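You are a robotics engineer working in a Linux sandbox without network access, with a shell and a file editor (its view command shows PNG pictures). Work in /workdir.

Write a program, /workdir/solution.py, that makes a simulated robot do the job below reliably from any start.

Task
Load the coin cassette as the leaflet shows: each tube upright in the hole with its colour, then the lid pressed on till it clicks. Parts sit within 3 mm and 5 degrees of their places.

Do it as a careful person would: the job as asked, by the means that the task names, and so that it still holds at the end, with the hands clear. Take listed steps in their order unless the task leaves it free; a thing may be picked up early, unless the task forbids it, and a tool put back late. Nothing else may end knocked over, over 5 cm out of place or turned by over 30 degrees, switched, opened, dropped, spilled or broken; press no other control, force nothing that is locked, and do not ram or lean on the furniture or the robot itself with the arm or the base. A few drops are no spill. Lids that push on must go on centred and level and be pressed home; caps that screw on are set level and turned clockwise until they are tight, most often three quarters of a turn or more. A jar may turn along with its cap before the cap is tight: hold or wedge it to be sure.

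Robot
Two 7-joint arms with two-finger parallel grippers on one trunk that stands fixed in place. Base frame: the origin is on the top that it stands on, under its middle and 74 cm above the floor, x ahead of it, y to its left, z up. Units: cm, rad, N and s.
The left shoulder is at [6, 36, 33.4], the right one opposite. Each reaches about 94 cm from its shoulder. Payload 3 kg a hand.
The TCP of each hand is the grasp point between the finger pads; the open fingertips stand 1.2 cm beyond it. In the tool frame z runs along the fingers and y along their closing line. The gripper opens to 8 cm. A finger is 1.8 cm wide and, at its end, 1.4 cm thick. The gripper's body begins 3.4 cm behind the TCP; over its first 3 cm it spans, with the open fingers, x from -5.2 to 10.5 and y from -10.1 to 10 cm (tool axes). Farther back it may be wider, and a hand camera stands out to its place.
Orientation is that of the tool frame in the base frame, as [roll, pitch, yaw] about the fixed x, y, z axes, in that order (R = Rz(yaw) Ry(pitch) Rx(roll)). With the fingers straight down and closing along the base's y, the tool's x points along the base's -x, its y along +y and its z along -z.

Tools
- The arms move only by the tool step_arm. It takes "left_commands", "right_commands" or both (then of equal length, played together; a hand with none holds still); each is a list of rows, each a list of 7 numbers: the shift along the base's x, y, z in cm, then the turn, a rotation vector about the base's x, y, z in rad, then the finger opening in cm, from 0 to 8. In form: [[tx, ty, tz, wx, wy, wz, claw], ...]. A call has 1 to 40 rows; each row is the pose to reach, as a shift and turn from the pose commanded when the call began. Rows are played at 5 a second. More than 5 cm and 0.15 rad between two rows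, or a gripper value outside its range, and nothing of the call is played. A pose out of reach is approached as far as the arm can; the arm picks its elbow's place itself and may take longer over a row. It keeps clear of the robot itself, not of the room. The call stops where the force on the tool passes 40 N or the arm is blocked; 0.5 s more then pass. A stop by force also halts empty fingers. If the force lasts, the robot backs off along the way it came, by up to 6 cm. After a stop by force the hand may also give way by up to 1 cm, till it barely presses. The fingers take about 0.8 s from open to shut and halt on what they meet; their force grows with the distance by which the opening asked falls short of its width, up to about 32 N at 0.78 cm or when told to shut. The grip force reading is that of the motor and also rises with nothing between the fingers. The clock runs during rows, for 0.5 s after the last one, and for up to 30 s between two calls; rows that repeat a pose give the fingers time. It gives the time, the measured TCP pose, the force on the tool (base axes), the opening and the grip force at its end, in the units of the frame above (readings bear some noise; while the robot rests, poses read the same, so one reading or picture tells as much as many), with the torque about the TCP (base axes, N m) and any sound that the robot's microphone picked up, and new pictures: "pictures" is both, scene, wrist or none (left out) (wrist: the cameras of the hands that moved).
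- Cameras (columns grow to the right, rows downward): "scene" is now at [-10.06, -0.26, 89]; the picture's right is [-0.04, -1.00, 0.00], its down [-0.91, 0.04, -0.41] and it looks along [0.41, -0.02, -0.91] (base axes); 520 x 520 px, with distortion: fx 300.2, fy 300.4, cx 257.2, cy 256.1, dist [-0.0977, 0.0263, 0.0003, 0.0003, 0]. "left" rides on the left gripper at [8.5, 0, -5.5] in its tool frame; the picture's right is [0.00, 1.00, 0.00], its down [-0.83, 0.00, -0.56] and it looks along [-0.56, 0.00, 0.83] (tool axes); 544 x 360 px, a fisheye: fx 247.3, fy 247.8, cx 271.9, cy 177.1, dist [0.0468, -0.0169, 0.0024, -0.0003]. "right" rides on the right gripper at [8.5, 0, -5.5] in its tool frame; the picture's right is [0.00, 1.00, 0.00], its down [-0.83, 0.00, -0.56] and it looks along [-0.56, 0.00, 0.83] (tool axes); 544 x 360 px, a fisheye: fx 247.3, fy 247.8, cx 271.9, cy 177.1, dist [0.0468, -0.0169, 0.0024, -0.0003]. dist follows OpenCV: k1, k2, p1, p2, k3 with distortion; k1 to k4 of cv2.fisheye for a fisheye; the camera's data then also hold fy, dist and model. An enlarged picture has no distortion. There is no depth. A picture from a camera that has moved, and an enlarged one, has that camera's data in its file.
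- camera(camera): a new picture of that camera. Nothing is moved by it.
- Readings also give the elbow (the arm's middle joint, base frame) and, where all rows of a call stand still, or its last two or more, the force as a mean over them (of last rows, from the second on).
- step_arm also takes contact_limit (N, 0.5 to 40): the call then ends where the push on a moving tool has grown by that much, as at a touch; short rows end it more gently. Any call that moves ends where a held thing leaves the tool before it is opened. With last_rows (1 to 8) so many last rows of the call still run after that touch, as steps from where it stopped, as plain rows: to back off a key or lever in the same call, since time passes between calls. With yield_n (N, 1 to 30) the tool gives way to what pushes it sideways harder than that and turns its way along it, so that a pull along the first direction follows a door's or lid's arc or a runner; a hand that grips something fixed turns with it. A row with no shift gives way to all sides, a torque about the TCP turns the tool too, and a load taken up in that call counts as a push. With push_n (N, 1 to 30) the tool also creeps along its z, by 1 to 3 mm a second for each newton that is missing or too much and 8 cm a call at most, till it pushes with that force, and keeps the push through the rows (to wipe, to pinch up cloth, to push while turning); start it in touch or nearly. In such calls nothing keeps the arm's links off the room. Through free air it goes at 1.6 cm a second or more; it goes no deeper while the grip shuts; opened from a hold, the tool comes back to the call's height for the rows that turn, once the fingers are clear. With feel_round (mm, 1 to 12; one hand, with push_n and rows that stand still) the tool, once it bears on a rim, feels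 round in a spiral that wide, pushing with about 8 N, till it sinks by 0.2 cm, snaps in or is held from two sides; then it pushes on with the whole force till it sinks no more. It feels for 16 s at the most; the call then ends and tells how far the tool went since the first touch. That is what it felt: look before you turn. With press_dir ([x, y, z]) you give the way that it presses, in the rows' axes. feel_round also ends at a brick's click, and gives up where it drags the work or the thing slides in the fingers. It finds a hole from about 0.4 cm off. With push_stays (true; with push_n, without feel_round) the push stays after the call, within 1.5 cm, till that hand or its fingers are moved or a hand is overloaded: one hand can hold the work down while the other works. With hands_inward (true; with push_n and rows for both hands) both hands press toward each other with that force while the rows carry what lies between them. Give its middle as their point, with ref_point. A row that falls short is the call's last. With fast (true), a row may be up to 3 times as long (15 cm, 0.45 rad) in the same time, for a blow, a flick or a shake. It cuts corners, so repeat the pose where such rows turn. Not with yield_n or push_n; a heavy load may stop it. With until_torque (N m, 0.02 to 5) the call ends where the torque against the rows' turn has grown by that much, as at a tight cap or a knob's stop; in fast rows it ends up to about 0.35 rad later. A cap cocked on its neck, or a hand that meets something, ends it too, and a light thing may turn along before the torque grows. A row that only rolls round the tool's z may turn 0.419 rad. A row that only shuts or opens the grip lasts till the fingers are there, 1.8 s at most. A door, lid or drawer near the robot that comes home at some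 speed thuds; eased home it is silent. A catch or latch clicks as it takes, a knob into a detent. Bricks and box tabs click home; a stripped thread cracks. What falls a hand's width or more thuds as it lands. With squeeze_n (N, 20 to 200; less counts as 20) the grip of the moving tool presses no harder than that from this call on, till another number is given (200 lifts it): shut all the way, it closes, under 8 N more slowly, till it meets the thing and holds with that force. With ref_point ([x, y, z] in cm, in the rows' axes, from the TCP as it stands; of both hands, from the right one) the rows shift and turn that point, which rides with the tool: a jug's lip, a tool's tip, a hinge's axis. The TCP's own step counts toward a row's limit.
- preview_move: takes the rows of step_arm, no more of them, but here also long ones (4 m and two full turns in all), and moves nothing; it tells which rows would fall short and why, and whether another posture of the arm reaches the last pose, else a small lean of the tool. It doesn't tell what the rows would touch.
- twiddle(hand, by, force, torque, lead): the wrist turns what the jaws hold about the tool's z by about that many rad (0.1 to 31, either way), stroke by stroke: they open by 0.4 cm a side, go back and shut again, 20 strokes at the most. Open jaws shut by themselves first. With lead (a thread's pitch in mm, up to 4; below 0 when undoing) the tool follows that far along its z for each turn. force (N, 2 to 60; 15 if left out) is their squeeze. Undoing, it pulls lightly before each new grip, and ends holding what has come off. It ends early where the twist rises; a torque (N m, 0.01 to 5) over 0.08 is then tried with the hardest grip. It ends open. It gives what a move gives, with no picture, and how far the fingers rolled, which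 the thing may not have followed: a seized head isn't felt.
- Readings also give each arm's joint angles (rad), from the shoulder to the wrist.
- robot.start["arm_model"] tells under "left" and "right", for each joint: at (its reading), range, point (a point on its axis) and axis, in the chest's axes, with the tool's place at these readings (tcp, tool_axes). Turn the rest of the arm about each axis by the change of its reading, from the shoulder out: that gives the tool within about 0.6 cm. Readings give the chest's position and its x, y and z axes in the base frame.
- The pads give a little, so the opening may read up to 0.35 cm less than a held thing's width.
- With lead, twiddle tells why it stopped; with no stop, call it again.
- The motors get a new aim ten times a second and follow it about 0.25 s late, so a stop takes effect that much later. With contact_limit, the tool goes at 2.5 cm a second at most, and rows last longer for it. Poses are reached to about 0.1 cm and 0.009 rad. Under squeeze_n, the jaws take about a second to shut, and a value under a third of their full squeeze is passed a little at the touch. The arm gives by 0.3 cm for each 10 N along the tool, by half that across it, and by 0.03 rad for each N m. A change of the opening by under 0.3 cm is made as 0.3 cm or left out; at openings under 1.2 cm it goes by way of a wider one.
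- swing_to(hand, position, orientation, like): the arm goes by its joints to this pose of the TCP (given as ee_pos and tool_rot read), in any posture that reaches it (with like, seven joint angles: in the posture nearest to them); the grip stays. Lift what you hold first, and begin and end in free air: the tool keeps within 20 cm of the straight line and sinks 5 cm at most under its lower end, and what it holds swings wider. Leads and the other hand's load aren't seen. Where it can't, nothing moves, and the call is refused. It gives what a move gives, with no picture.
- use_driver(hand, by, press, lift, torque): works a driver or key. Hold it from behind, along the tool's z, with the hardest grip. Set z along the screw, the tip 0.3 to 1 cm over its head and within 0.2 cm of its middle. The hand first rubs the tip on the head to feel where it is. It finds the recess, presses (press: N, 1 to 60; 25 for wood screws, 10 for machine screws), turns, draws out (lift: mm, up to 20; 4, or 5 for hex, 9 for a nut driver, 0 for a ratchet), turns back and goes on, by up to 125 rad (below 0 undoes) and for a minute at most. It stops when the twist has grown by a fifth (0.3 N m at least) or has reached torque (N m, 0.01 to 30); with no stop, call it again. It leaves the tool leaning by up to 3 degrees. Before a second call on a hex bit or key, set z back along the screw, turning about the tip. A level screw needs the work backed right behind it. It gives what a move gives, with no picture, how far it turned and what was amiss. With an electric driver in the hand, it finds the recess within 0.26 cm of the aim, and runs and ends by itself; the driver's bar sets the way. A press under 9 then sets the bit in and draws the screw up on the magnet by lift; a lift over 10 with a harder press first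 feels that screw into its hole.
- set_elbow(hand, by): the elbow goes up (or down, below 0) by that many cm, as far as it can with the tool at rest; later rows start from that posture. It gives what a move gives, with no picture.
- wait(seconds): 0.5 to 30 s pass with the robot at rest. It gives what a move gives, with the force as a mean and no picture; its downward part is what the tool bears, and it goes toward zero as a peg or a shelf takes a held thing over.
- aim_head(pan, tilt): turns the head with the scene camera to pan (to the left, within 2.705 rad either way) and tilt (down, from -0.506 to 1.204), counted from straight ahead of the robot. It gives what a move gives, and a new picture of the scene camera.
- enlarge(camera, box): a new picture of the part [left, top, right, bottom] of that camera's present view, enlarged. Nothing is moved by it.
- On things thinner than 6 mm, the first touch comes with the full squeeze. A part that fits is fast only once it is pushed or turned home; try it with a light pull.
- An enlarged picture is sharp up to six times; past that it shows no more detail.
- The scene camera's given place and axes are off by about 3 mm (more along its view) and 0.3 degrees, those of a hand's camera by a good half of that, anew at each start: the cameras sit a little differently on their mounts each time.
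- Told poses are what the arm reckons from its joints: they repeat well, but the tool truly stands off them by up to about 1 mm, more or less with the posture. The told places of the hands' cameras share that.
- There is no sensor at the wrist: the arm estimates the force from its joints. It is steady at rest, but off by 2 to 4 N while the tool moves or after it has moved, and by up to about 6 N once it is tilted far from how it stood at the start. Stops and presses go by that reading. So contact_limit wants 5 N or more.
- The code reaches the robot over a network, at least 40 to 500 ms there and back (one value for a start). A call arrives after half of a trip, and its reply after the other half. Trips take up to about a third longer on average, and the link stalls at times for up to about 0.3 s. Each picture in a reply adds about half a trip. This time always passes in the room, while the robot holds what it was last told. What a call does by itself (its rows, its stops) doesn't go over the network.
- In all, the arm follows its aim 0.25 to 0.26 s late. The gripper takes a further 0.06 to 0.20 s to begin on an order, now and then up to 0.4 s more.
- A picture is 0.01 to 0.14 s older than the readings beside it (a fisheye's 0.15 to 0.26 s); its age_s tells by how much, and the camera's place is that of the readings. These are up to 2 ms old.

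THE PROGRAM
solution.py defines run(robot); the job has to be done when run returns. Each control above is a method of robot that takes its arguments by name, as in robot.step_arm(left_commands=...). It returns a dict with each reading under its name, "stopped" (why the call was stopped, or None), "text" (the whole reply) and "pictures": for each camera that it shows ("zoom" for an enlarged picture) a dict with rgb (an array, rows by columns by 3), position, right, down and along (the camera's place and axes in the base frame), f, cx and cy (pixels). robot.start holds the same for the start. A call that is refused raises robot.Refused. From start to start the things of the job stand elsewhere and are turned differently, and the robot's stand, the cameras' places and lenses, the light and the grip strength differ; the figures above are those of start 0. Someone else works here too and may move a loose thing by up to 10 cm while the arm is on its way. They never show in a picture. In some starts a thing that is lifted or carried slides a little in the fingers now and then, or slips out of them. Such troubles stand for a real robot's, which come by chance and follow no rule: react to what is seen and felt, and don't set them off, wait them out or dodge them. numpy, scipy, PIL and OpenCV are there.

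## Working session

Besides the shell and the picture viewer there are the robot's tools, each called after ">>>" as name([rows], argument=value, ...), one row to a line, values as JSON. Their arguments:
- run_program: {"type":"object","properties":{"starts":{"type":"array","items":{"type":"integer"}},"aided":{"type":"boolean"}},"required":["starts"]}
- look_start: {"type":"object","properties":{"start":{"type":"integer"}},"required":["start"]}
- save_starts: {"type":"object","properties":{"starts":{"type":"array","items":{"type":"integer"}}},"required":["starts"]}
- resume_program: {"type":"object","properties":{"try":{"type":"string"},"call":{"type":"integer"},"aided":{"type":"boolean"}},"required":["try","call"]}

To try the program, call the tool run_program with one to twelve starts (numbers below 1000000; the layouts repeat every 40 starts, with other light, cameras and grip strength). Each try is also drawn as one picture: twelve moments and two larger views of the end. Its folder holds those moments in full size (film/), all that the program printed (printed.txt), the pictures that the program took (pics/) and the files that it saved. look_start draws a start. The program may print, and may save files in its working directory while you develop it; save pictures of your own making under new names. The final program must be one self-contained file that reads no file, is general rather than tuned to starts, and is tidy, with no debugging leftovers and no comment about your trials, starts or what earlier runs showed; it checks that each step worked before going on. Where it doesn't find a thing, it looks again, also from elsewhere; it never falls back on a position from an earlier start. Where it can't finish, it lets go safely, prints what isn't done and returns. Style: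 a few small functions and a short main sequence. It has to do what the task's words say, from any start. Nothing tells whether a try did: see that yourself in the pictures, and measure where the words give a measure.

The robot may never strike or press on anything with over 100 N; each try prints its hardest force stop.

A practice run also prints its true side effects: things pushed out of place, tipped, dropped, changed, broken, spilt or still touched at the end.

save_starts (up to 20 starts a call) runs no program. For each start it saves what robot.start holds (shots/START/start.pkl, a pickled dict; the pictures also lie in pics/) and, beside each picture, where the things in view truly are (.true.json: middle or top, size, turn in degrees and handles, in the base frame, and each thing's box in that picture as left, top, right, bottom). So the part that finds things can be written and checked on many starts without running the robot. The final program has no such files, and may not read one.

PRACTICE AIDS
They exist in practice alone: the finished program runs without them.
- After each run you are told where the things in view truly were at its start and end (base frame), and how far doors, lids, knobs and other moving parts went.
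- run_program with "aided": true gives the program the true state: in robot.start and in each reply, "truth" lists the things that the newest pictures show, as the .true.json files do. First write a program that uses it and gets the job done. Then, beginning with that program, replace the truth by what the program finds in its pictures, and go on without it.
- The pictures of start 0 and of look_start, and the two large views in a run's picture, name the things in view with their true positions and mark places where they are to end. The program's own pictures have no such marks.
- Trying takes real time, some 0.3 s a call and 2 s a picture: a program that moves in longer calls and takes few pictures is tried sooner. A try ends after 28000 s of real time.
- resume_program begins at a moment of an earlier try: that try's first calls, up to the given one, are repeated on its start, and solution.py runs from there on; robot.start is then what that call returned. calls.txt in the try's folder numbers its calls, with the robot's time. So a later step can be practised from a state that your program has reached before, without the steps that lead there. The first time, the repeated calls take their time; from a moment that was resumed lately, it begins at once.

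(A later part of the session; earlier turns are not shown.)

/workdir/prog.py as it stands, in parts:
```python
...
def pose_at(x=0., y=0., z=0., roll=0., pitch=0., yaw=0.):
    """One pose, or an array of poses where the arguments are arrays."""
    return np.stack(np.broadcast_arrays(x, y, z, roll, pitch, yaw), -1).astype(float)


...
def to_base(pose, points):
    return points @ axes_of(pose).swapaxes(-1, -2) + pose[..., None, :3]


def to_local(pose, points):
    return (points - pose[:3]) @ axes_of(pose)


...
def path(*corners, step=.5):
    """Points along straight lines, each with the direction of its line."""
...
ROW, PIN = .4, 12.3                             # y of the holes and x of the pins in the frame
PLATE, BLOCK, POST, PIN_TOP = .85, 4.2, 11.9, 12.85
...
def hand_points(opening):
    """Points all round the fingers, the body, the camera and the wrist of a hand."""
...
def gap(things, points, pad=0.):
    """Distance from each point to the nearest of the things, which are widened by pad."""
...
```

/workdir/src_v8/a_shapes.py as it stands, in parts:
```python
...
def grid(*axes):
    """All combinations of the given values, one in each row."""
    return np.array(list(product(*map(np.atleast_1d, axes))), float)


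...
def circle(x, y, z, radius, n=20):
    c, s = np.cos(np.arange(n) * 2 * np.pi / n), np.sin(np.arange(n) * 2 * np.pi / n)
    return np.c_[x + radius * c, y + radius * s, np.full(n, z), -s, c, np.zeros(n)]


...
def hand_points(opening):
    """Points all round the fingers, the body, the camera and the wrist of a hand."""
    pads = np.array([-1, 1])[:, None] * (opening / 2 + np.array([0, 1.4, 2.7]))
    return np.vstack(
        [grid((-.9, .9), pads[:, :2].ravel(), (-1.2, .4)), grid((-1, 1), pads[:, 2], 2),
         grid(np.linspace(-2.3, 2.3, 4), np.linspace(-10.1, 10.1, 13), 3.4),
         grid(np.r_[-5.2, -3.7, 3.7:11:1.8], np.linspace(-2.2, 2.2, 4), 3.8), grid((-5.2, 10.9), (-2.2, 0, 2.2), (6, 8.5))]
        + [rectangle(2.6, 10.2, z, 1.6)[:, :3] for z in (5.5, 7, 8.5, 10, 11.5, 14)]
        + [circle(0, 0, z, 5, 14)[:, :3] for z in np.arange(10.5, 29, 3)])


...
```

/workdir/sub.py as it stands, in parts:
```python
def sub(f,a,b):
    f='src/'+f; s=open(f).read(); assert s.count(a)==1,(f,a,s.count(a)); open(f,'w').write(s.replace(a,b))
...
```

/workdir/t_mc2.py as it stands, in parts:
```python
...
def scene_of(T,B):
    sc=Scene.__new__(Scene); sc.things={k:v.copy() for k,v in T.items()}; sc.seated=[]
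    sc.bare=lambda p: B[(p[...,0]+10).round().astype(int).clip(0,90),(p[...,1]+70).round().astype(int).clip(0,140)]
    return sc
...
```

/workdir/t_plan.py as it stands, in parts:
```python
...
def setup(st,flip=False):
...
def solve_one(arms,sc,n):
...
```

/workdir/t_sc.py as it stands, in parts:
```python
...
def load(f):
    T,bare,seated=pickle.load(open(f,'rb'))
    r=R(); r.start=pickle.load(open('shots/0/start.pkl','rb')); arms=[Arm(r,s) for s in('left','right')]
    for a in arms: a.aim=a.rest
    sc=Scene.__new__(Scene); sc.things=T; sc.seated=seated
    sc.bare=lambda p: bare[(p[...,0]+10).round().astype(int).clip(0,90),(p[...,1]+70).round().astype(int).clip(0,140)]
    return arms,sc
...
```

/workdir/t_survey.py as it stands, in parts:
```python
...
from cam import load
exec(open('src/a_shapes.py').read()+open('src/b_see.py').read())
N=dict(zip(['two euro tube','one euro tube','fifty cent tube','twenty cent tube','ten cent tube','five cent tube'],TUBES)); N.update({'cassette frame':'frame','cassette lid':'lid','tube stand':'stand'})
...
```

View /workdir/runs/053_start210/film.png

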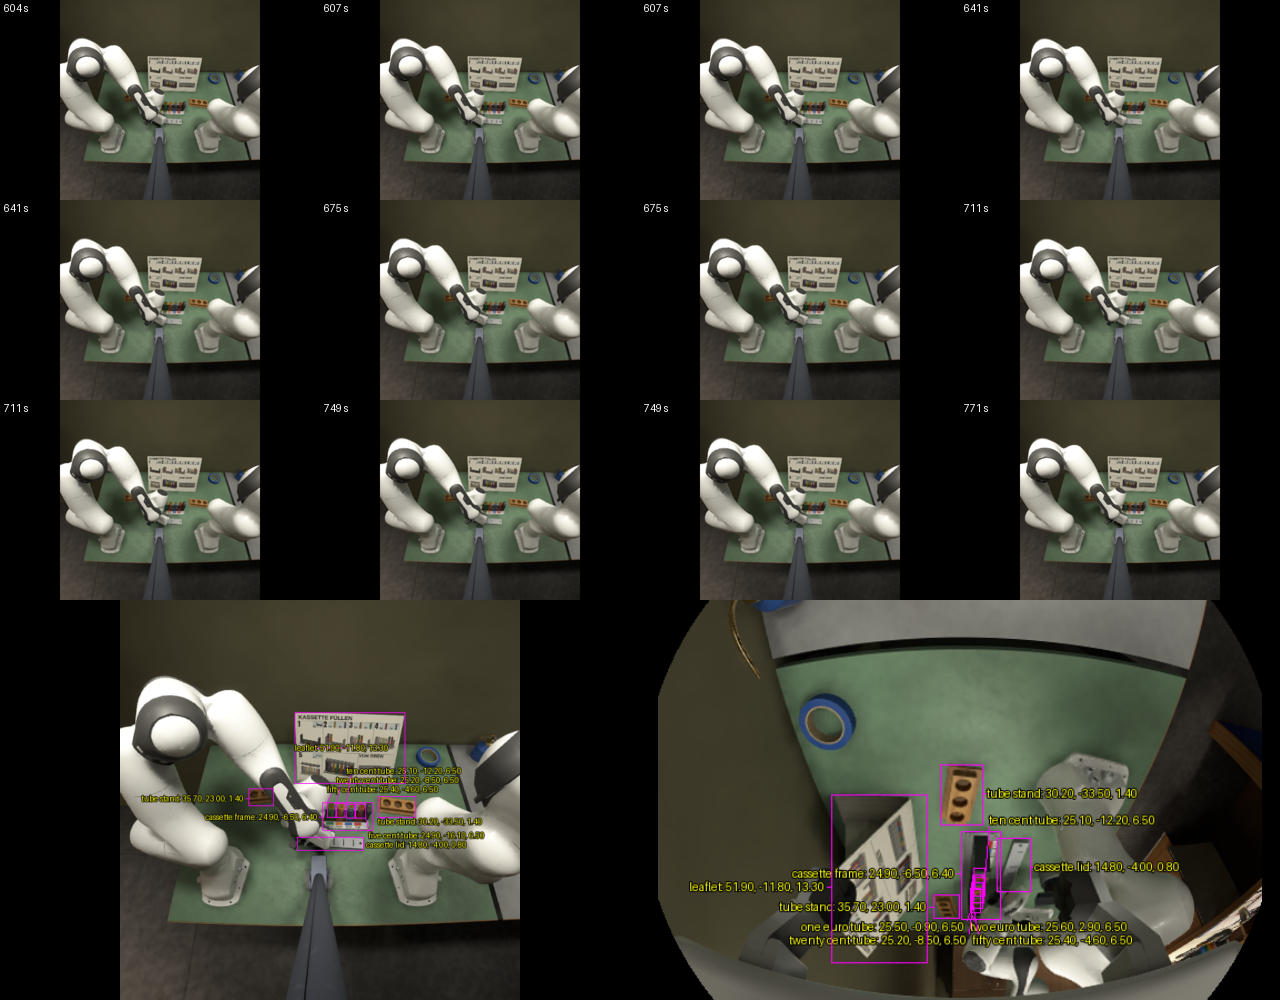

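```bash
cd /workdir && export OMP_NUM_THREADS=1 && ls runs/051_start210/scene_* && cat > /tmp/g.py <<'E'
import sys; sys.path.insert(0,'/workdir')
from prog import *
import pickle
things,_,_=pickle.load(open('/workdir/runs/051_start210/scene_271.pkl','rb'))
for k,v in things.items(): print(k,np.round(v,2))
for p in ([14.09,6.85,3.11],[14.17,6.07,4.09],[14.04,5.49,4.26],[13.97,4.88,4.34]):
    h=np.r_[p,0,-.5,2.62]
    pts=to_base(h,hand_points(0))
    print(p,{k:(round(gap({k:v},pts).min(),2), hand_points(0)[gap({k:v},pts).argmin()].round(1).tolist()) for k,v in things.items() if gap({k:v},pts).min()<3})
E
python /tmp/g.py
```

```text
runs/051_start210/scene_013.pkl
runs/051_start210/scene_048.pkl
runs/051_start210/scene_090.pkl
runs/051_start210/scene_127.pkl
runs/051_start210/scene_167.pkl
runs/051_start210/scene_204.pkl
runs/051_start210/scene_271.pkl
runs/051_start210/scene_307.pkl
runs/051_start210/scene_340.pkl
runs/051_start210/scene_375.pkl
leaflet [ 4.266e+01 -1.135e+01  0.000e+00  0.000e+00  0.000e+00 -4.000e-02]
frame [25.09 -6.71  0.    0.    0.    4.65]
tape [ 55.37 -52.92   0.     0.     0.     0.  ]
stand 1 [35.74 22.45  0.    0.    0.    1.7 ]
stand 2 [ 30.33 -33.53   0.     0.     0.     1.43]
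red [ 24.92 -16.21   6.45   0.     0.     4.65]
blue [ 25.15 -12.42   6.45   0.     0.     4.65]
orange [25.38 -8.63  6.45  0.    0.    4.65]
green [25.61 -4.83  6.45  0.    0.    4.65]
yellow [25.84 -1.04  6.45  0.    0.    4.65]
purple [26.07  2.75  6.45  0.    0.    4.65]
lid [15.07 -4.1   0.8   0.    0.    4.64]
pole [0. 0. 0. 0. 0. 0.]
base 1 [ 6. 36.  0.  0.  0.  0.]
base 2 [  6. -36.   0.   0.   0.   0.]
table [0. 0. 0. 0. 0. 0.]
wall [65.75  0.    0.    0.    0.    0.  ]
[14.09, 6.85, 3.11] {'frame': (np.float64(1.32), [-2.6, -4.7, 11.5]), 'yellow': (np.float64(2.24), [-5.0, 0.0, 13.5]), 'purple': (np.float64(1.23), [-4.5, -2.2, 13.5]), 'lid': (np.float64(0.03), [-0.9, -0.0, -1.2]), 'pole': (np.float64(2.94), [2.3, 10.1, 3.4]), 'table': (np.float64(1.63), [-0.9, -0.0, -1.2])}
[14.17, 6.07, 4.09] {'frame': (np.float64(1.48), [-3.1, -3.9, 10.5]), 'yellow': (np.float64(2.36), [-5.0, 0.0, 13.5]), 'purple': (np.float64(1.65), [-4.5, -2.2, 10.5]), 'lid': (np.float64(1.01), [-0.9, -0.0, -1.2]), 'pole': (np.float64(2.59), [2.3, 10.1, 3.4]), 'table': (np.float64(2.61), [-0.9, -0.0, -1.2])}
[14.04, 5.49, 4.26] {'frame': (np.float64(1.4), [-2.6, -6.3, 11.5]), 'yellow': (np.float64(2.39), [-5.0, 0.0, 13.5]), 'purple': (np.float64(1.69), [-4.5, -2.2, 10.5]), 'lid': (np.float64(1.18), [-0.9, -0.0, -1.2]), 'pole': (np.float64(2.6), [2.3, 10.1, 3.4]), 'table': (np.float64(2.78), [-0.9, -0.0, -1.2])}
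[13.97, 4.88, 4.34] {'frame': (np.float64(1.2), [-2.6, -6.3, 10.0]), 'yellow': (np.float64(2.39), [-5.0, 0.0, 13.5]), 'purple': (np.float64(1.79), [-4.5, -2.2, 10.5]), 'lid': (np.float64(1.26), [-0.9, -0.0, -1.2]), 'pole': (np.float64(2.83), [2.3, 10.1, 3.4]), 'table': (np.float64(2.86), [-0.9, -0.0, -1.2])}
```

```bash
cd /workdir && export OMP_NUM_THREADS=1 && cat > /tmp/g.py <<'E'
import sys; sys.path.insert(0,'/workdir')
from prog import *
import pickle
np.set_printoptions(precision=2,suppress=True,linewidth=200)
things,_,_=pickle.load(open('/workdir/runs/051_start210/scene_271.pkl','rb'))
fr=things['frame'].copy(); fr[:2]=24.9,-6.5
C=np.array([[-PIN,0,PIN_TOP],[-13.15,-1.5,POST],[-11.42,-1.5,POST],[-9.5,.4-1.468,11.7]])
print(to_base(fr,C))
for p in ([14.09,6.85,3.11],[14.01,6.48,3.1],[14.05,6.3,3.39],[14.1,5.89,3.39],[14,5.64,3.44],[14.02,5.53,4.1],[14.04,5.18,3.98],[14.02,4.96,4.24],[13.98,4.45,3.61],[13.88,3.96,3.8],[13.79,3.78,3.89]):
    h=np.r_[p,0,-.5,2.62]
    L=to_local(h,to_base(fr,C))
    print(p,*L, np.hypot(L[:,0],L[:,1]))
E
python /tmp/g.py
```

```text
[[25.65  5.78 12.85]
 [24.2   6.72 11.9 ]
 [24.1   4.99 11.9 ]
 [24.41  3.05 11.7 ]]
[14.09, 6.85, 3.11] [-4.59 -4.83 13.61] [-3.54 -4.92 11.95] [-4.21 -3.37 12.32] [-5.4  -1.85 12.74] [6.67 6.06 5.4  5.71]
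[14.01, 6.48, 3.1] [-4.49 -5.19 13.56] [-3.43 -5.28 11.9 ] [-4.11 -3.73 12.27] [-5.29 -2.21 12.69] [6.86 6.3  5.55 5.73]
[14.05, 6.3, 3.39] [-4.52 -5.33 13.25] [-3.46 -5.42 11.59] [-4.14 -3.87 11.96] [-5.32 -2.34 12.38] [6.98 6.43 5.67 5.82]
[14.1, 5.89, 3.39] [-4.3  -5.66 13.13] [-3.25 -5.75 11.47] [-3.92 -4.2  11.84] [-5.11 -2.67 12.26] [7.11 6.6  5.75 5.76]
[14, 5.64, 3.44] [-4.29 -5.92 13.07] [-3.24 -6.02 11.41] [-3.91 -4.47 11.78] [-5.1  -2.94 12.2 ] [7.31 6.83 5.94 5.88]
[14.02, 5.53, 4.1] [-4.55 -6.01 12.45] [-3.49 -6.1  10.79] [-4.16 -4.55 11.16] [-5.35 -3.03 11.58] [7.53 7.03 6.17 6.15]
[14.04, 5.18, 3.98] [-4.32 -6.3  12.47] [-3.26 -6.4  10.81] [-3.94 -4.85 11.18] [-5.12 -3.32 11.6 ] [7.64 7.18 6.25 6.1 ]
[14.02, 4.96, 4.24] [-4.36 -6.5  12.19] [-3.31 -6.6  10.54] [-3.98 -5.05 10.9 ] [-5.17 -3.52 11.32] [7.83 7.38 6.43 6.25]
[13.98, 4.45, 3.61] [-3.87 -6.96 12.64] [-2.81 -7.06 10.98] [-3.49 -5.51 11.35] [-4.67 -3.98 11.77] [7.97 7.6  6.52 6.14]
[13.88, 3.96, 3.8] [-3.82 -7.44 12.4 ] [-2.77 -7.53 10.74] [-3.44 -5.98 11.11] [-4.63 -4.46 11.53] [8.36 8.03 6.9  6.42]
[13.79, 3.78, 3.89] [-3.85 -7.64 12.32] [-2.8  -7.73 10.66] [-3.47 -6.19 11.03] [-4.66 -4.66 11.44] [8.56 8.23 7.09 6.59]
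```

```bash
cd /workdir && for d in 031_start59 043_start170; do grep -n -B8 'passed its' runs/$d/log.txt | cut -c1-260 | grep 'passed its\|carry\|fit lid\|SURVEY'; done; grep -l 'passed its' runs/0[3-5]*/log.txt
```

```text
179-[536 1272s] SURVEY 4 leaflet 4.60 (41.2,-0.7,0.0 p0 y0); frame 3.88 (25.7,-7.3,0.0 p0 y272); tape 1.87 (55.9,-52.7,0.0 p0 y0); stand 1 2.93 (34.4,18.8,0.0 p0 y265); stand 2 2.69 (32.7,-33.0,0.0 p0 y273); red inf (26.4,-16.8,6.5 p0 y272); blue inf (26.3,-13
181-[549 1301s]   carry [14.11  3.27  3.48  0.   -0.5   2.62] [13.7  18.26  3.48  0.   -0.5   2.62] [13.7  18.26 14.    0.   -0.5   2.62]
183-[554 1308s]   fit lid [15.787, -7.805, 0.8, 0.0, 0.0, 1.598] -> [15.734, -7.9, 0.643, 0.0, 0.0, 1.603] q [0.82, 0.82] col 0.80
185:[557 1313s]   step right {'push_n': 8, 'press_dir': [0, 0, -1]} [14.0, 3.16, 3.11] F [-2.6, 0.1, 1.7] w 0.0 stopped in row 6 (right hand): the force on the tool passed its limit at 40 N (the reading 
74-[256 702s] SURVEY 4 leaflet 4.20 (42.4,-11.8,0.0 p0 y-1); frame 3.62 (25.2,-6.8,0.0 p0 y268); tape 1.67 (55.8,-53.0,0.0 p0 y0); stand 1 2.71 (35.6,22.7,0.0 p0 y97); stand 2 2.53 (30.2,-33.7,0.0 p0 y261); red inf (25.2,-16.3,6.4 p0 y268); blue inf (25.4,-12.
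76-[265 734s]   carry [14.61  6.84  3.48  0.   -0.5   2.36] [15.57 19.3   3.48  0.   -0.5   2.36] [15.57 19.3  14.    0.   -0.5   2.36]
78-[270 750s]   fit lid [15.113, -4.376, 0.8, 0.0, 0.0, 1.494] -> [14.928, -4.155, 0.381, 0.0, 0.0, 1.499] q [0.74, 0.74, 0.74, 0.74, 0.74, 0.74, 0.74, 0.74, 0.74, 0.74] col 0.77
79:[272 755s]   step left {'contact_limit': 8} [14.37, 7.07, 4.59] F [-3.1, 0.8, -2.2] w 0.04 stopped in row 21 (left hand): the force on the tool passed its limit at 53 N (the reading 
82-[292 824s] SURVEY 8 leaflet 8.37 (42.5,-11.4,0.0 p0 y-2); frame 6.63 (25.1,-6.7,0.0 p0 y268); tape 1.82 (55.7,-53.1,0.0 p0 y0); stand 1 5.77 (35.6,22.7,0.0 p0 y277); stand 2 4.43 (30.2,-33.8,0.0 p0 y81); red inf (25.1,-16.2,6.5 p0 y268); blue inf (25.3,-12.
84-[299 853s]   carry [14.52  6.8   3.48  0.   -0.5   2.62] [15.62 21.76  3.48  0.   -0.5   2.62] [15.62 21.76 14.    0.   -0.5   2.62]
85-[303 868s]   fit lid [15.093, -4.365, 0.8, 0.0, 0.0, 4.639] -> [14.534, -3.836, 0.606, 0.0, 0.0, 4.641] q [0.82, 0.82, 0.82, 0.82, 0.82, 0.82, 0.82, 0.82, 0.82, 0.82] col 0.72
87:[306 875s]   step right {'contact_limit': 6} [13.96, 7.24, 3.14] F [-0.3, -0.4, 1.1] w 0.34 stopped in row 9 (right hand): the force on the tool passed its limit at 40 N (the reading 
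runs/031_start59/log.txt
runs/043_start170/log.txt
runs/051_start210/log.txt
runs/053_start210/log.txt
```

```bash
cd /workdir && export OMP_NUM_THREADS=1 && cat > /tmp/g.py <<'E'
import sys; sys.path.insert(0,'/workdir')
from prog import *
import pickle
np.set_printoptions(precision=2,suppress=True,linewidth=200)
for fr,h in (([25.6,-7.1,0,0,0,np.radians(272)],[14.0, 3.16, 3.11,0,-.5,2.62]),([24.9,-6.5,0,0,0,np.radians(267)],[14.37, 7.07, 4.59,0,-.5,2.365]),([24.9,-6.5,0,0,0,np.radians(267)],[13.96, 7.24, 3.14,0,-.5,2.62])):
    C=np.array([[-PIN,0,PIN_TOP],[-13.15,-1.5,POST],[-11.42,-1.5,POST],[-9.5,.4-1.468,11.7]])
    L=to_local(np.array(h),to_base(np.array(fr),C))
    print(h,*L, np.hypot(L[:,0],L[:,1]))
E
python /tmp/g.py; ls runs/053_start210/film; python - <<'E'
from PIL import Image
im=Image.open('/workdir/runs/053_start210/film/05_675s.png'); print(im.size)
im.crop((130,200,350,380)).resize((1100,900),Image.LANCZOS).save('/tmp/c.png')
E
```

```text
[14.0, 3.16, 3.11, 0, -0.5, 2.62] [-2.94 -7.33 12.71] [-1.89 -7.26 11.05] [-2.69 -5.79 11.48] [-3.99 -4.39 11.97] [7.9  7.5  6.38 5.93]
[14.37, 7.07, 4.59, 0, -0.5, 2.365] [-3.83 -6.91 11.5 ] [-2.8  -6.56  9.86] [-3.81 -5.26 10.41] [-5.3  -4.11 11.  ] [7.9  7.13 6.49 6.71]
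[13.96, 7.24, 3.14, 0, -0.5, 2.62] [-4.8  -4.51 13.68] [-3.74 -4.59 12.03] [-4.43 -3.05 12.4 ] [-5.62 -1.53 12.83] [6.58 5.92 5.37 5.83]
00_604s.png
01_607s.png
02_607s.png
03_641s.png
04_641s.png
05_675s.png
06_675s.png
07_711s.png
08_711s.png
09_749s.png
10_749s.png
11_771s.png
(640, 400)
```

View /tmp/c.png

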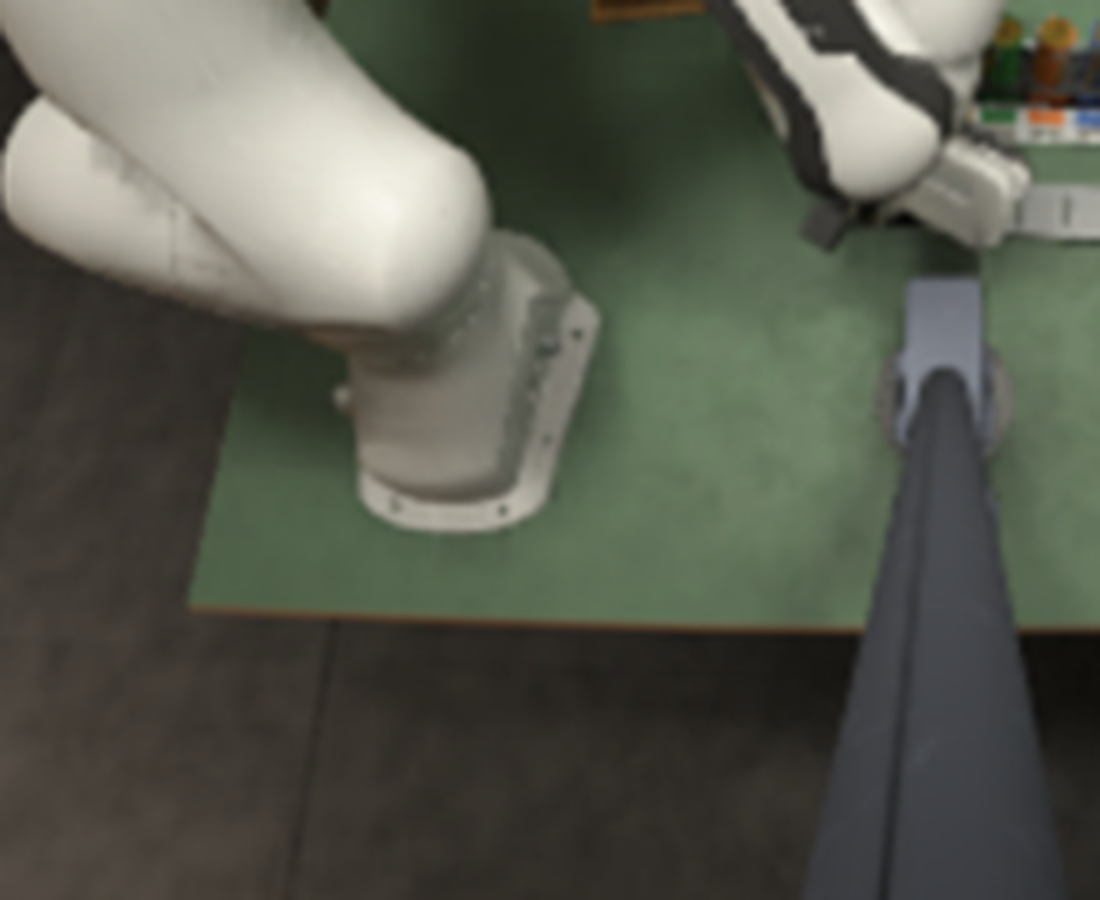

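```bash
cd /workdir && export OMP_NUM_THREADS=1 && cat > e.py <<'E'
from sub import *
sub('a_shapes.py','''        + [circle(0, 0, z, 5, 14)[:, :3] for z in np.arange(10.5, 29, 3)])''','''        + [path((4.8 * x, -2, z), (3 * x, -8.5, z), step=1.5)[:, :3] for x, z in grid((-1, 1), (10.3, 11.7, 13.2, 15))]
        + [circle(0, 0, z, 5, 14)[:, :3] for z in np.arange(10.5, 29, 3)])''')
E
python e.py && ./build.sh && cat t_plan.py t_mc2.py | head -120
```

```text
1252 prog.py
import time,sys,pickle
exec(open('prog.py').read())
np.set_printoptions(precision=1,suppress=True,linewidth=200)
class R:
    Refused=KeyError
    def preview_move(s,**k): assert len(list(k.values())[0])<=40; return dict(text='every row is in reach')
C=pickle.load(open('scenes.pkl','rb'))
def setup(st,flip=False):
    r=R(); r.start=pickle.load(open(f'shots/{st}/start.pkl','rb')); arms=[Arm(r,s) for s in('left','right')]
    for a in arms: a.aim=a.rest
    sc=Scene.__new__(Scene); sc.things={k:v.copy() for k,v in C[st][0].items()}; sc.seated=[]
    sc.bare=lambda p: C[st][1][(p[...,0]+10).round().astype(int).clip(0,90),(p[...,1]+70).round().astype(int).clip(0,140)] | (gap({k:v for k,v in C[st][0].items() if k in SEATS},p*(1,1,0)+(0,0,.5))<2)
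    if flip:
        for n in TUBES:
            if abs(sc.things[n][4])>.1: sc.things[n]=sc.things[n]-pose_at(pitch=np.pi)
    return arms,sc
def solve_one(arms,sc,n):
    s=''
    for it in range(6):
        try: m=plan(arms,sc,n)
        except Retry as e: return s+f'**{n} FAIL {sc.things[n][[0,1,5]]} '
        s+=f"{m.name[0]}{m.arm.side[0].upper()}"+(f"DRAG({sc.things[m.name][:2].round().astype(int)}>{m.end[:2].astype(int)})" if m.kind==DRAG else f"z{max(p[2] for p in m.onward):.0f}"+('t'*int(abs(m.grip[4])>.1) if m.kind==SEAT else f"(g{np.degrees(m.grip[4]):.0f} {sc.things[m.name][:2].round().astype(int)})"))+' '
        sc.things[m.name]=m.end
        if m.kind==SEAT: return s
    return s+'**LOOP '
def simulate(st,flip=False):
    arms,sc=setup(st,flip); s=f'{st}{"f"*flip}: '; T=time.time()
    for n in SEATS:
        s+=solve_one(arms,sc,n); sc.things[n]=seat_of(n,sc.things['frame']); sc.seated.append(n)
    print(s,f'{time.time()-T:.0f}s',flush=True)
if __name__=='__main__':
    for st in map(int,sys.argv[1:]) if sys.argv[1:] else sorted(C): simulate(st)
# Monte Carlo of fresh layouts
from t_plan import *
def layout(seed):
    rng=np.random.default_rng(seed); st=int(rng.choice(sorted(C))); T0,B0=C[st][:2]
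    T={k:v.copy() for k,v in T0.items() if k in ('leaflet','tape','wall','table',*ROBOT)}
    M=(T0['frame'][:2]+T0['leaflet'][:2])/2; N=rng.normal
    def outline(n):
        k=n.split()[0]
        return hull(n) if n in SEATS else np.vstack([rectangle(*{'frame':(13.9,4.35),'stand':(8,3.6)}[k],.3,1)[:,:3],rectangle(5,1,.3,1)[:,:3]])
    def place(n,f):
        for _ in range(2000):
            p=f(); o=to_base(p,outline(n))
            if gap(without(T,'table'),o).min()>1.8 and p[0]>0 and o[:,0].max()<T['wall'][0]-6 and (n not in TUBES or p[0]<T['leaflet'][0]+3): T[n]=p; return
        raise KeyError
    try:
        place('frame',lambda: pose_at(*(T0['frame'][:2]+N(size=2)*(3,4)),yaw=-np.pi/2+(N()*.2 if rng.random()>.1 else rng.random()*6.28)))
        place('lid',lambda: pose_at(*(M+(-25.6,-1)+N(size=2)*(6,11)),.8,yaw=np.pi/2+(N()*.25 if rng.random()>.5 else rng.random()*6.28)))
        place('stand 1',lambda: pose_at(*(M+(-9,24)+N(size=2)*(9,6)),yaw=np.pi/2+N()*.35))
        place('stand 2',lambda: pose_at(*(M+(-10,-26)+N(size=2)*(7,5)),yaw=np.pi/2+N()*.35))
        for n,s,x in (('orange',1,-4.8),('red',1,0),('blue',2,4.8)): T[n]=pose_at(*to_base(T[f'stand {s}'],np.array([[x,0,.7+HALF]]))[0])
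        for n,m,s in (('purple',(-10,-21),(13,11)),('yellow',(-16,24),(11,11)),('green',(-12,-24),(13,12))):
            ly=rng.random()<.1
            place(n,lambda: laid_flat(n,pose_at(*(M+m+N(size=2)*s),0,0,np.pi/2*ly,rng.random()*6.28*ly)))
    except KeyError: return layout(seed+100000)
    G=grid(np.arange(-10,80.1,1),np.arange(-70,70.1,1),.5)
    B=(B0.ravel()|(gap({k:v for k,v in T0.items() if k in SEATS or k in HOLES_IN},G)<3))&(gap({k:v for k,v in T.items() if k in HOLES_IN},G)>1)
    return T,B.reshape(91,141)
def scene_of(T,B):
    sc=Scene.__new__(Scene); sc.things={k:v.copy() for k,v in T.items()}; sc.seated=[]
    sc.bare=lambda p: B[(p[...,0]+10).round().astype(int).clip(0,90),(p[...,1]+70).round().astype(int).clip(0,140)]
    return sc
if __name__=='__main__':
    only=[a for a in sys.argv[1:] if a in SEATS]; A=[int(a) for a in sys.argv[1:] if a not in SEATS]
    for seed in (range(*A) if len(A)==2 and A[1]-A[0]>15 and not only else A):
        arms,_=setup(0); sc=scene_of(*layout(seed)); s=f'{seed}: '; T=time.time()
        for n in SEATS:
            if not only or n in only: s+=solve_one(arms,sc,n)
            sc.things[n]=seat_of(n,sc.things['frame']); sc.seated.append(n)
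        print(s,f'{time.time()-T:.0f}s',flush=True)
```

```bash
cd /workdir && export OMP_NUM_THREADS=1 && (timeout 550 python t_plan.py 10 19 8 10 > /tmp/a.txt & timeout 550 python t_plan.py 19 10 19 > /tmp/b.txt; wait); cat /tmp/a.txt /tmp/b.txt; python -c "
import pickle;print(sorted(pickle.load(open('scenes.pkl','rb'))))"
```

```text
10: pRz15 yRz18 gLz15 oRz15 bLz15 rRz16t lLDRAG([15 -3]>[11  3]) lRz15(g30 [12  3]) lLz19  24s
19: pLz15 yRz15 gRz15(g-55 [ 15 -27]) gRz18 oRz15 bLz15 rRz16t lLDRAG([16 -9]>[10  0]) lLz18(g-15 [11  0]) lLz19  38s
8: pRz15(g75 [ 21 -31]) pRz18 yLz15 gRz14(g-40 [ 29 -49]) gRz22 oLz15 bLz15 rLz15 lLDRAG([  8 -16]>[  5 -15]) lLz18(g45 [  5 -16]) lRz19  60s
10: pRz15 yRz15 gLz15 oRz15 bLz15 rRz16t lLDRAG([15 -3]>[11  3]) lRz15(g30 [12  3]) lLz19  24s
19: pLz15 yRz15 gRz15(g-55 [ 15 -27]) gRz18 oRz15 bLz15 rRz16t lLDRAG([16 -9]>[10  0]) lLz18(g-15 [11  0]) lLz19  36s
10: pRz15 yRz15 gLz15 oRz15 bLz18 rRz16t lLDRAG([15 -3]>[11  3]) lRz15(g30 [12  3]) lLz19  24s
19: pRz15 yRz15 gRz14(g-55 [ 15 -27]) gRz18 oRz15 bLz15 rRz16t lLDRAG([16 -9]>[10  0]) lRz18(g-15 [11  0]) lLz19  31s
[0, 1, 2, 3, 4, 5, 6, 7, 8, 9, 10, 11, 12, 13, 14, 15, 16, 17, 18, 19, 20, 21, 22, 23, 24, 25, 26, 27, 28, 29]
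```

```bash
cd /workdir && export OMP_NUM_THREADS=1 && cat > t_jit.py <<'E'
from t_plan import *
from t_mc2 import scene_of
rng=np.random.default_rng(int(sys.argv[1]))
for f in sys.argv[2:]:
    T,B,seated=pickle.load(open(f,'rb'))
    for k in range(4):
        arms,_=setup(0); sc=scene_of(T,B); sc.seated=list(seated)
        if k: sc.things['lid']+=pose_at(*rng.normal(size=2)*(.7,1.5),yaw=rng.normal()*.05)
        t=time.time(); print(f,k,sc.things['lid'][[0,1,5]],solve_one(arms,sc,'lid'),round(time.time()-t),flush=True)
E
ls runs/031_start59/scene_5* runs/043_start170/scene_2*; (timeout 550 python t_jit.py 1 runs/051_start210/scene_271.pkl runs/043_start170/scene_256.pkl > /tmp/a.txt 2>&1 & timeout 550 python t_mc2.py $(seq 0 39) lid > /tmp/b.txt 2>&1; wait); cat /tmp/a.txt; grep -c . /tmp/b.txt; grep '\*\*\|DRAG' /tmp/b.txt
```

```text
runs/031_start59/scene_536.pkl
runs/031_start59/scene_575.pkl
runs/043_start170/scene_256.pkl
runs/043_start170/scene_292.pkl
runs/051_start210/scene_271.pkl 0 [15.1 -4.1  4.6] lLDRAG([15 -4]>[11  2]) lRz15(g30 [12  3]) lLz19  16
runs/051_start210/scene_271.pkl 1 [15.3 -2.9  4.7] lLDRAG([15 -3]>[11  3]) lRz15(g-15 [12  4]) lLz19  16
runs/051_start210/scene_271.pkl 2 [14.2 -2.7  4.7] lLDRAG([14 -3]>[14  7]) lRz8(g0 [15  7]) lLz19  15
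runs/051_start210/scene_271.pkl 3 [14.7 -3.2  4.7] lLDRAG([15 -3]>[11  3]) lRz18(g30 [11  3]) lLz19  16
runs/043_start170/scene_256.pkl 0 [15.1 -4.4  1.5] lLDRAG([15 -4]>[11  2]) lRz15(g30 [12  2]) lLz19  14
runs/043_start170/scene_256.pkl 1 [15.3 -4.3  1.5] lLDRAG([15 -4]>[11  2]) lRz15(g30 [12  2]) lLz19  15
runs/043_start170/scene_256.pkl 2 [14.6 -4.6  1.5] lLDRAG([15 -5]>[11  2]) lRz15(g30 [12  2]) lLz19  15
runs/043_start170/scene_256.pkl 3 [15.5 -4.3  1.5] lLDRAG([16 -4]>[12  2]) lRz15(g30 [12  2]) lLz19  15
40
3: lLDRAG([40 -7]>[ 43 -10]) lRz19  47s
```

>>> run_program(starts=[250,259,290,299,248])

```text
start 250: the program ran to its end; ended at 792 s after 359 calls; force stops 0; side effects: none; picture: runs/054_start250/film.png
truly, at the start (base frame, cm): cassette frame middle [24.9, -6.5, 6.4], turned -92.0 degrees; two euro tube middle [36.4, -11.8, 5.3], turned -3.0 degrees; one euro tube middle [27.3, 16.9, 5.3], turned -165.0 degrees; fifty cent tube middle [5.2, -14.6, 5.3], turned 72.0 degrees; twenty cent tube middle [36.3, 18.2, 6.0], turned -55.0 degrees; ten cent tube middle [30.9, -28.7, 6.0], turned -108.0 degrees; five cent tube middle [35.7, 23.0, 6.0], turned -66.0 degrees; cassette lid middle [14.8, -4.1, 0.8], turned -94.0 degrees; leaflet middle [51.9, -11.8, 13.3], turned -92.0 degrees; tube stand middle [35.7, 23.0, 1.4], turned -83.0 degrees
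truly, at the end (base frame, cm): cassette frame middle [24.9, -6.5, 6.4], turned -92.0 degrees; two euro tube middle [25.7, 2.9, 6.5], turned 95.0 degrees; one euro tube middle [25.5, -0.9, 6.5], turned 50.0 degrees; fifty cent tube middle [25.4, -4.6, 6.5], turned 103.0 degrees; twenty cent tube middle [25.2, -8.5, 6.5], turned -69.0 degrees; ten cent tube middle [25.1, -12.2, 6.5], turned 11.0 degrees; five cent tube middle [24.9, -16.0, 6.5], turned -54.0 degrees; cassette lid middle [25.3, -6.6, 12.7], turned 88.0 degrees
done

start 259: the program ran to its end; ended at 1436 s after 732 calls; force stops 0; side effects: none; picture: runs/054_start259/film.png
truly, at the start (base frame, cm): cassette frame middle [25.6, -7.5, 6.4], turned -89.0 degrees; two euro tube middle [36.6, -12.4, 5.3], turned -97.0 degrees; one euro tube middle [13.9, 11.6, 5.3], turned -38.0 degrees; fifty cent tube middle [14.6, -26.9, 5.3], turned -68.0 degrees; twenty cent tube middle [34.0, 13.9, 6.0], turned -67.0 degrees; ten cent tube middle [32.6, -28.4, 6.0], turned -96.0 degrees; five cent tube middle [34.4, 18.7, 6.0], turned -78.0 degrees; cassette lid middle [15.8, -8.1, 0.8], turned -88.0 degrees; leaflet middle [50.4, -0.8, 13.3], turned -90.0 degrees; tube stand middle [34.4, 18.7, 1.4], turned -95.0 degrees
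truly, at the end (base frame, cm): cassette frame middle [25.6, -7.5, 6.4], turned -89.0 degrees; two euro tube middle [25.8, 2.0, 6.5], turned 167.0 degrees; one euro tube middle [25.8, -1.8, 6.5], turned -65.0 degrees; fifty cent tube middle [26.0, -5.5, 6.5], turned -128.0 degrees; twenty cent tube middle [26.0, -9.4, 6.5], turned -88.0 degrees; ten cent tube middle [26.1, -13.2, 6.5], turned 66.0 degrees; five cent tube middle [26.2, -16.9, 6.5], turned 110.0 degrees; cassette lid middle [26.0, -7.5, 12.7], turned -89.0 degrees
stopped in row 17 (right hand): the held thing left the tool; the commanded pose is now the measured one
stopped in row 18 (right hand): the held thing left the tool; the commanded pose is now the measured one
stopped in row 6 (right hand): the held thing left the tool; the commanded pose is now the measured one
stopped in row 24 (right hand): the held thing left the tool; the commanded pose is now the measured one
done

start 290: the program ran to its end; ended at 1213 s after 469 calls; force stops 0; side effects: cassette leaflet is still touched; picture: runs/054_start290/film.png
truly, at the start (base frame, cm): cassette frame middle [24.9, -6.5, 6.4], turned -92.0 degrees; two euro tube middle [36.4, -11.8, 5.3], turned -3.0 degrees; one euro tube middle [27.3, 16.9, 5.3], turned -165.0 degrees; fifty cent tube middle [5.2, -14.6, 5.3], turned 72.0 degrees; twenty cent tube middle [36.3, 18.2, 6.0], turned -55.0 degrees; ten cent tube middle [30.9, -28.7, 6.0], turned -108.0 degrees; five cent tube middle [35.7, 23.0, 6.0], turned -66.0 degrees; cassette lid middle [14.8, -4.1, 0.8], turned -94.0 degrees; leaflet middle [51.9, -11.8, 13.3], turned -92.0 degrees; tube stand middle [35.7, 23.0, 1.4], turned -83.0 degrees
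truly, at the end (base frame, cm): cassette frame middle [24.9, -6.5, 6.4], turned -92.0 degrees; two euro tube middle [25.7, 3.0, 6.5], turned 84.0 degrees; one euro tube middle [25.5, -0.9, 6.5], turned 49.0 degrees; fifty cent tube middle [25.4, -4.6, 6.5], turned 43.0 degrees; twenty cent tube middle [25.2, -8.5, 6.5], turned -69.0 degrees; ten cent tube middle [25.1, -12.3, 6.5], turned -17.0 degrees; five cent tube middle [24.9, -16.1, 6.5], turned -81.0 degrees; cassette lid middle [25.3, -6.6, 12.7], turned 88.0 degrees; leaflet middle [26.7, -41.0, 10.1], turned -95.0 degrees
stopped in row 6 (left hand): the held thing left the tool; the commanded pose is now the measured one
lid: not where it was expected
done

start 299: the program ran to its end; ended at 917 s after 434 calls; force stops 0; side effects: none; picture: runs/054_start299/film.png
truly, at the start (base frame, cm): cassette frame middle [25.6, -7.5, 6.4], turned -89.0 degrees; two euro tube middle [36.6, -12.4, 5.3], turned -97.0 degrees; one euro tube middle [13.9, 11.6, 5.3], turned -38.0 degrees; fifty cent tube middle [14.6, -26.9, 5.3], turned -68.0 degrees; twenty cent tube middle [34.0, 13.9, 6.0], turned -67.0 degrees; ten cent tube middle [32.6, -28.4, 6.0], turned -96.0 degrees; five cent tube middle [34.4, 18.7, 6.0], turned -78.0 degrees; cassette lid middle [15.8, -8.1, 0.8], turned -88.0 degrees; leaflet middle [50.4, -0.8, 13.3], turned -90.0 degrees; tube stand middle [34.4, 18.7, 1.4], turned -95.0 degrees
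truly, at the end (base frame, cm): cassette frame middle [25.6, -7.5, 6.4], turned -89.0 degrees; two euro tube middle [25.8, 2.0, 6.5], turned 168.0 degrees; one euro tube middle [25.9, -1.8, 6.5], turned -65.0 degrees; fifty cent tube middle [25.9, -5.6, 6.5], turned -149.0 degrees; twenty cent tube middle [26.0, -9.4, 6.5], turned -47.0 degrees; ten cent tube middle [26.1, -13.2, 6.5], turned 64.0 degrees; five cent tube middle [26.2, -17.0, 6.5], turned 30.0 degrees; cassette lid middle [26.0, -7.5, 12.7], turned 91.0 degrees
done

start 248: the program ran to its end; ended at 994 s after 428 calls; force stops 0; side effects: none; picture: runs/054_start248/film.png
truly, at the start (base frame, cm): cassette frame middle [34.9, -8.7, 6.4], turned -105.0 degrees; two euro tube middle [20.7, -30.8, 5.3], turned -123.0 degrees; one euro tube middle [39.4, 15.2, 5.3], turned 61.0 degrees; fifty cent tube middle [28.9, -49.5, 5.3], turned -149.0 degrees; twenty cent tube middle [14.2, -0.1, 6.0], turned -102.0 degrees; ten cent tube middle [41.4, -30.2, 6.0], turned -111.0 degrees; five cent tube middle [17.2, 3.6, 6.0], turned -113.0 degrees; cassette lid middle [7.5, -15.7, 0.8], turned 173.0 degrees; leaflet middle [57.2, -10.0, 13.3], turned -90.0 degrees; tube stand middle [40.4, -34.9, 1.4], turned -102.0 degrees
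truly, at the end (base frame, cm): cassette frame middle [34.9, -8.7, 6.4], turned -105.0 degrees; two euro tube middle [37.7, 0.4, 6.5], turned 168.0 degrees; one euro tube middle [36.7, -3.3, 6.5], turned 42.0 degrees; fifty cent tube middle [35.8, -7.0, 6.5], turned -27.0 degrees; twenty cent tube middle [34.8, -10.6, 6.5], turned -38.0 degrees; ten cent tube middle [33.8, -14.3, 6.5], turned 164.0 degrees; five cent tube middle [32.9, -18.0, 6.5], turned -97.0 degrees; cassette lid middle [35.3, -8.8, 12.7], turned -105.0 degrees
done
```

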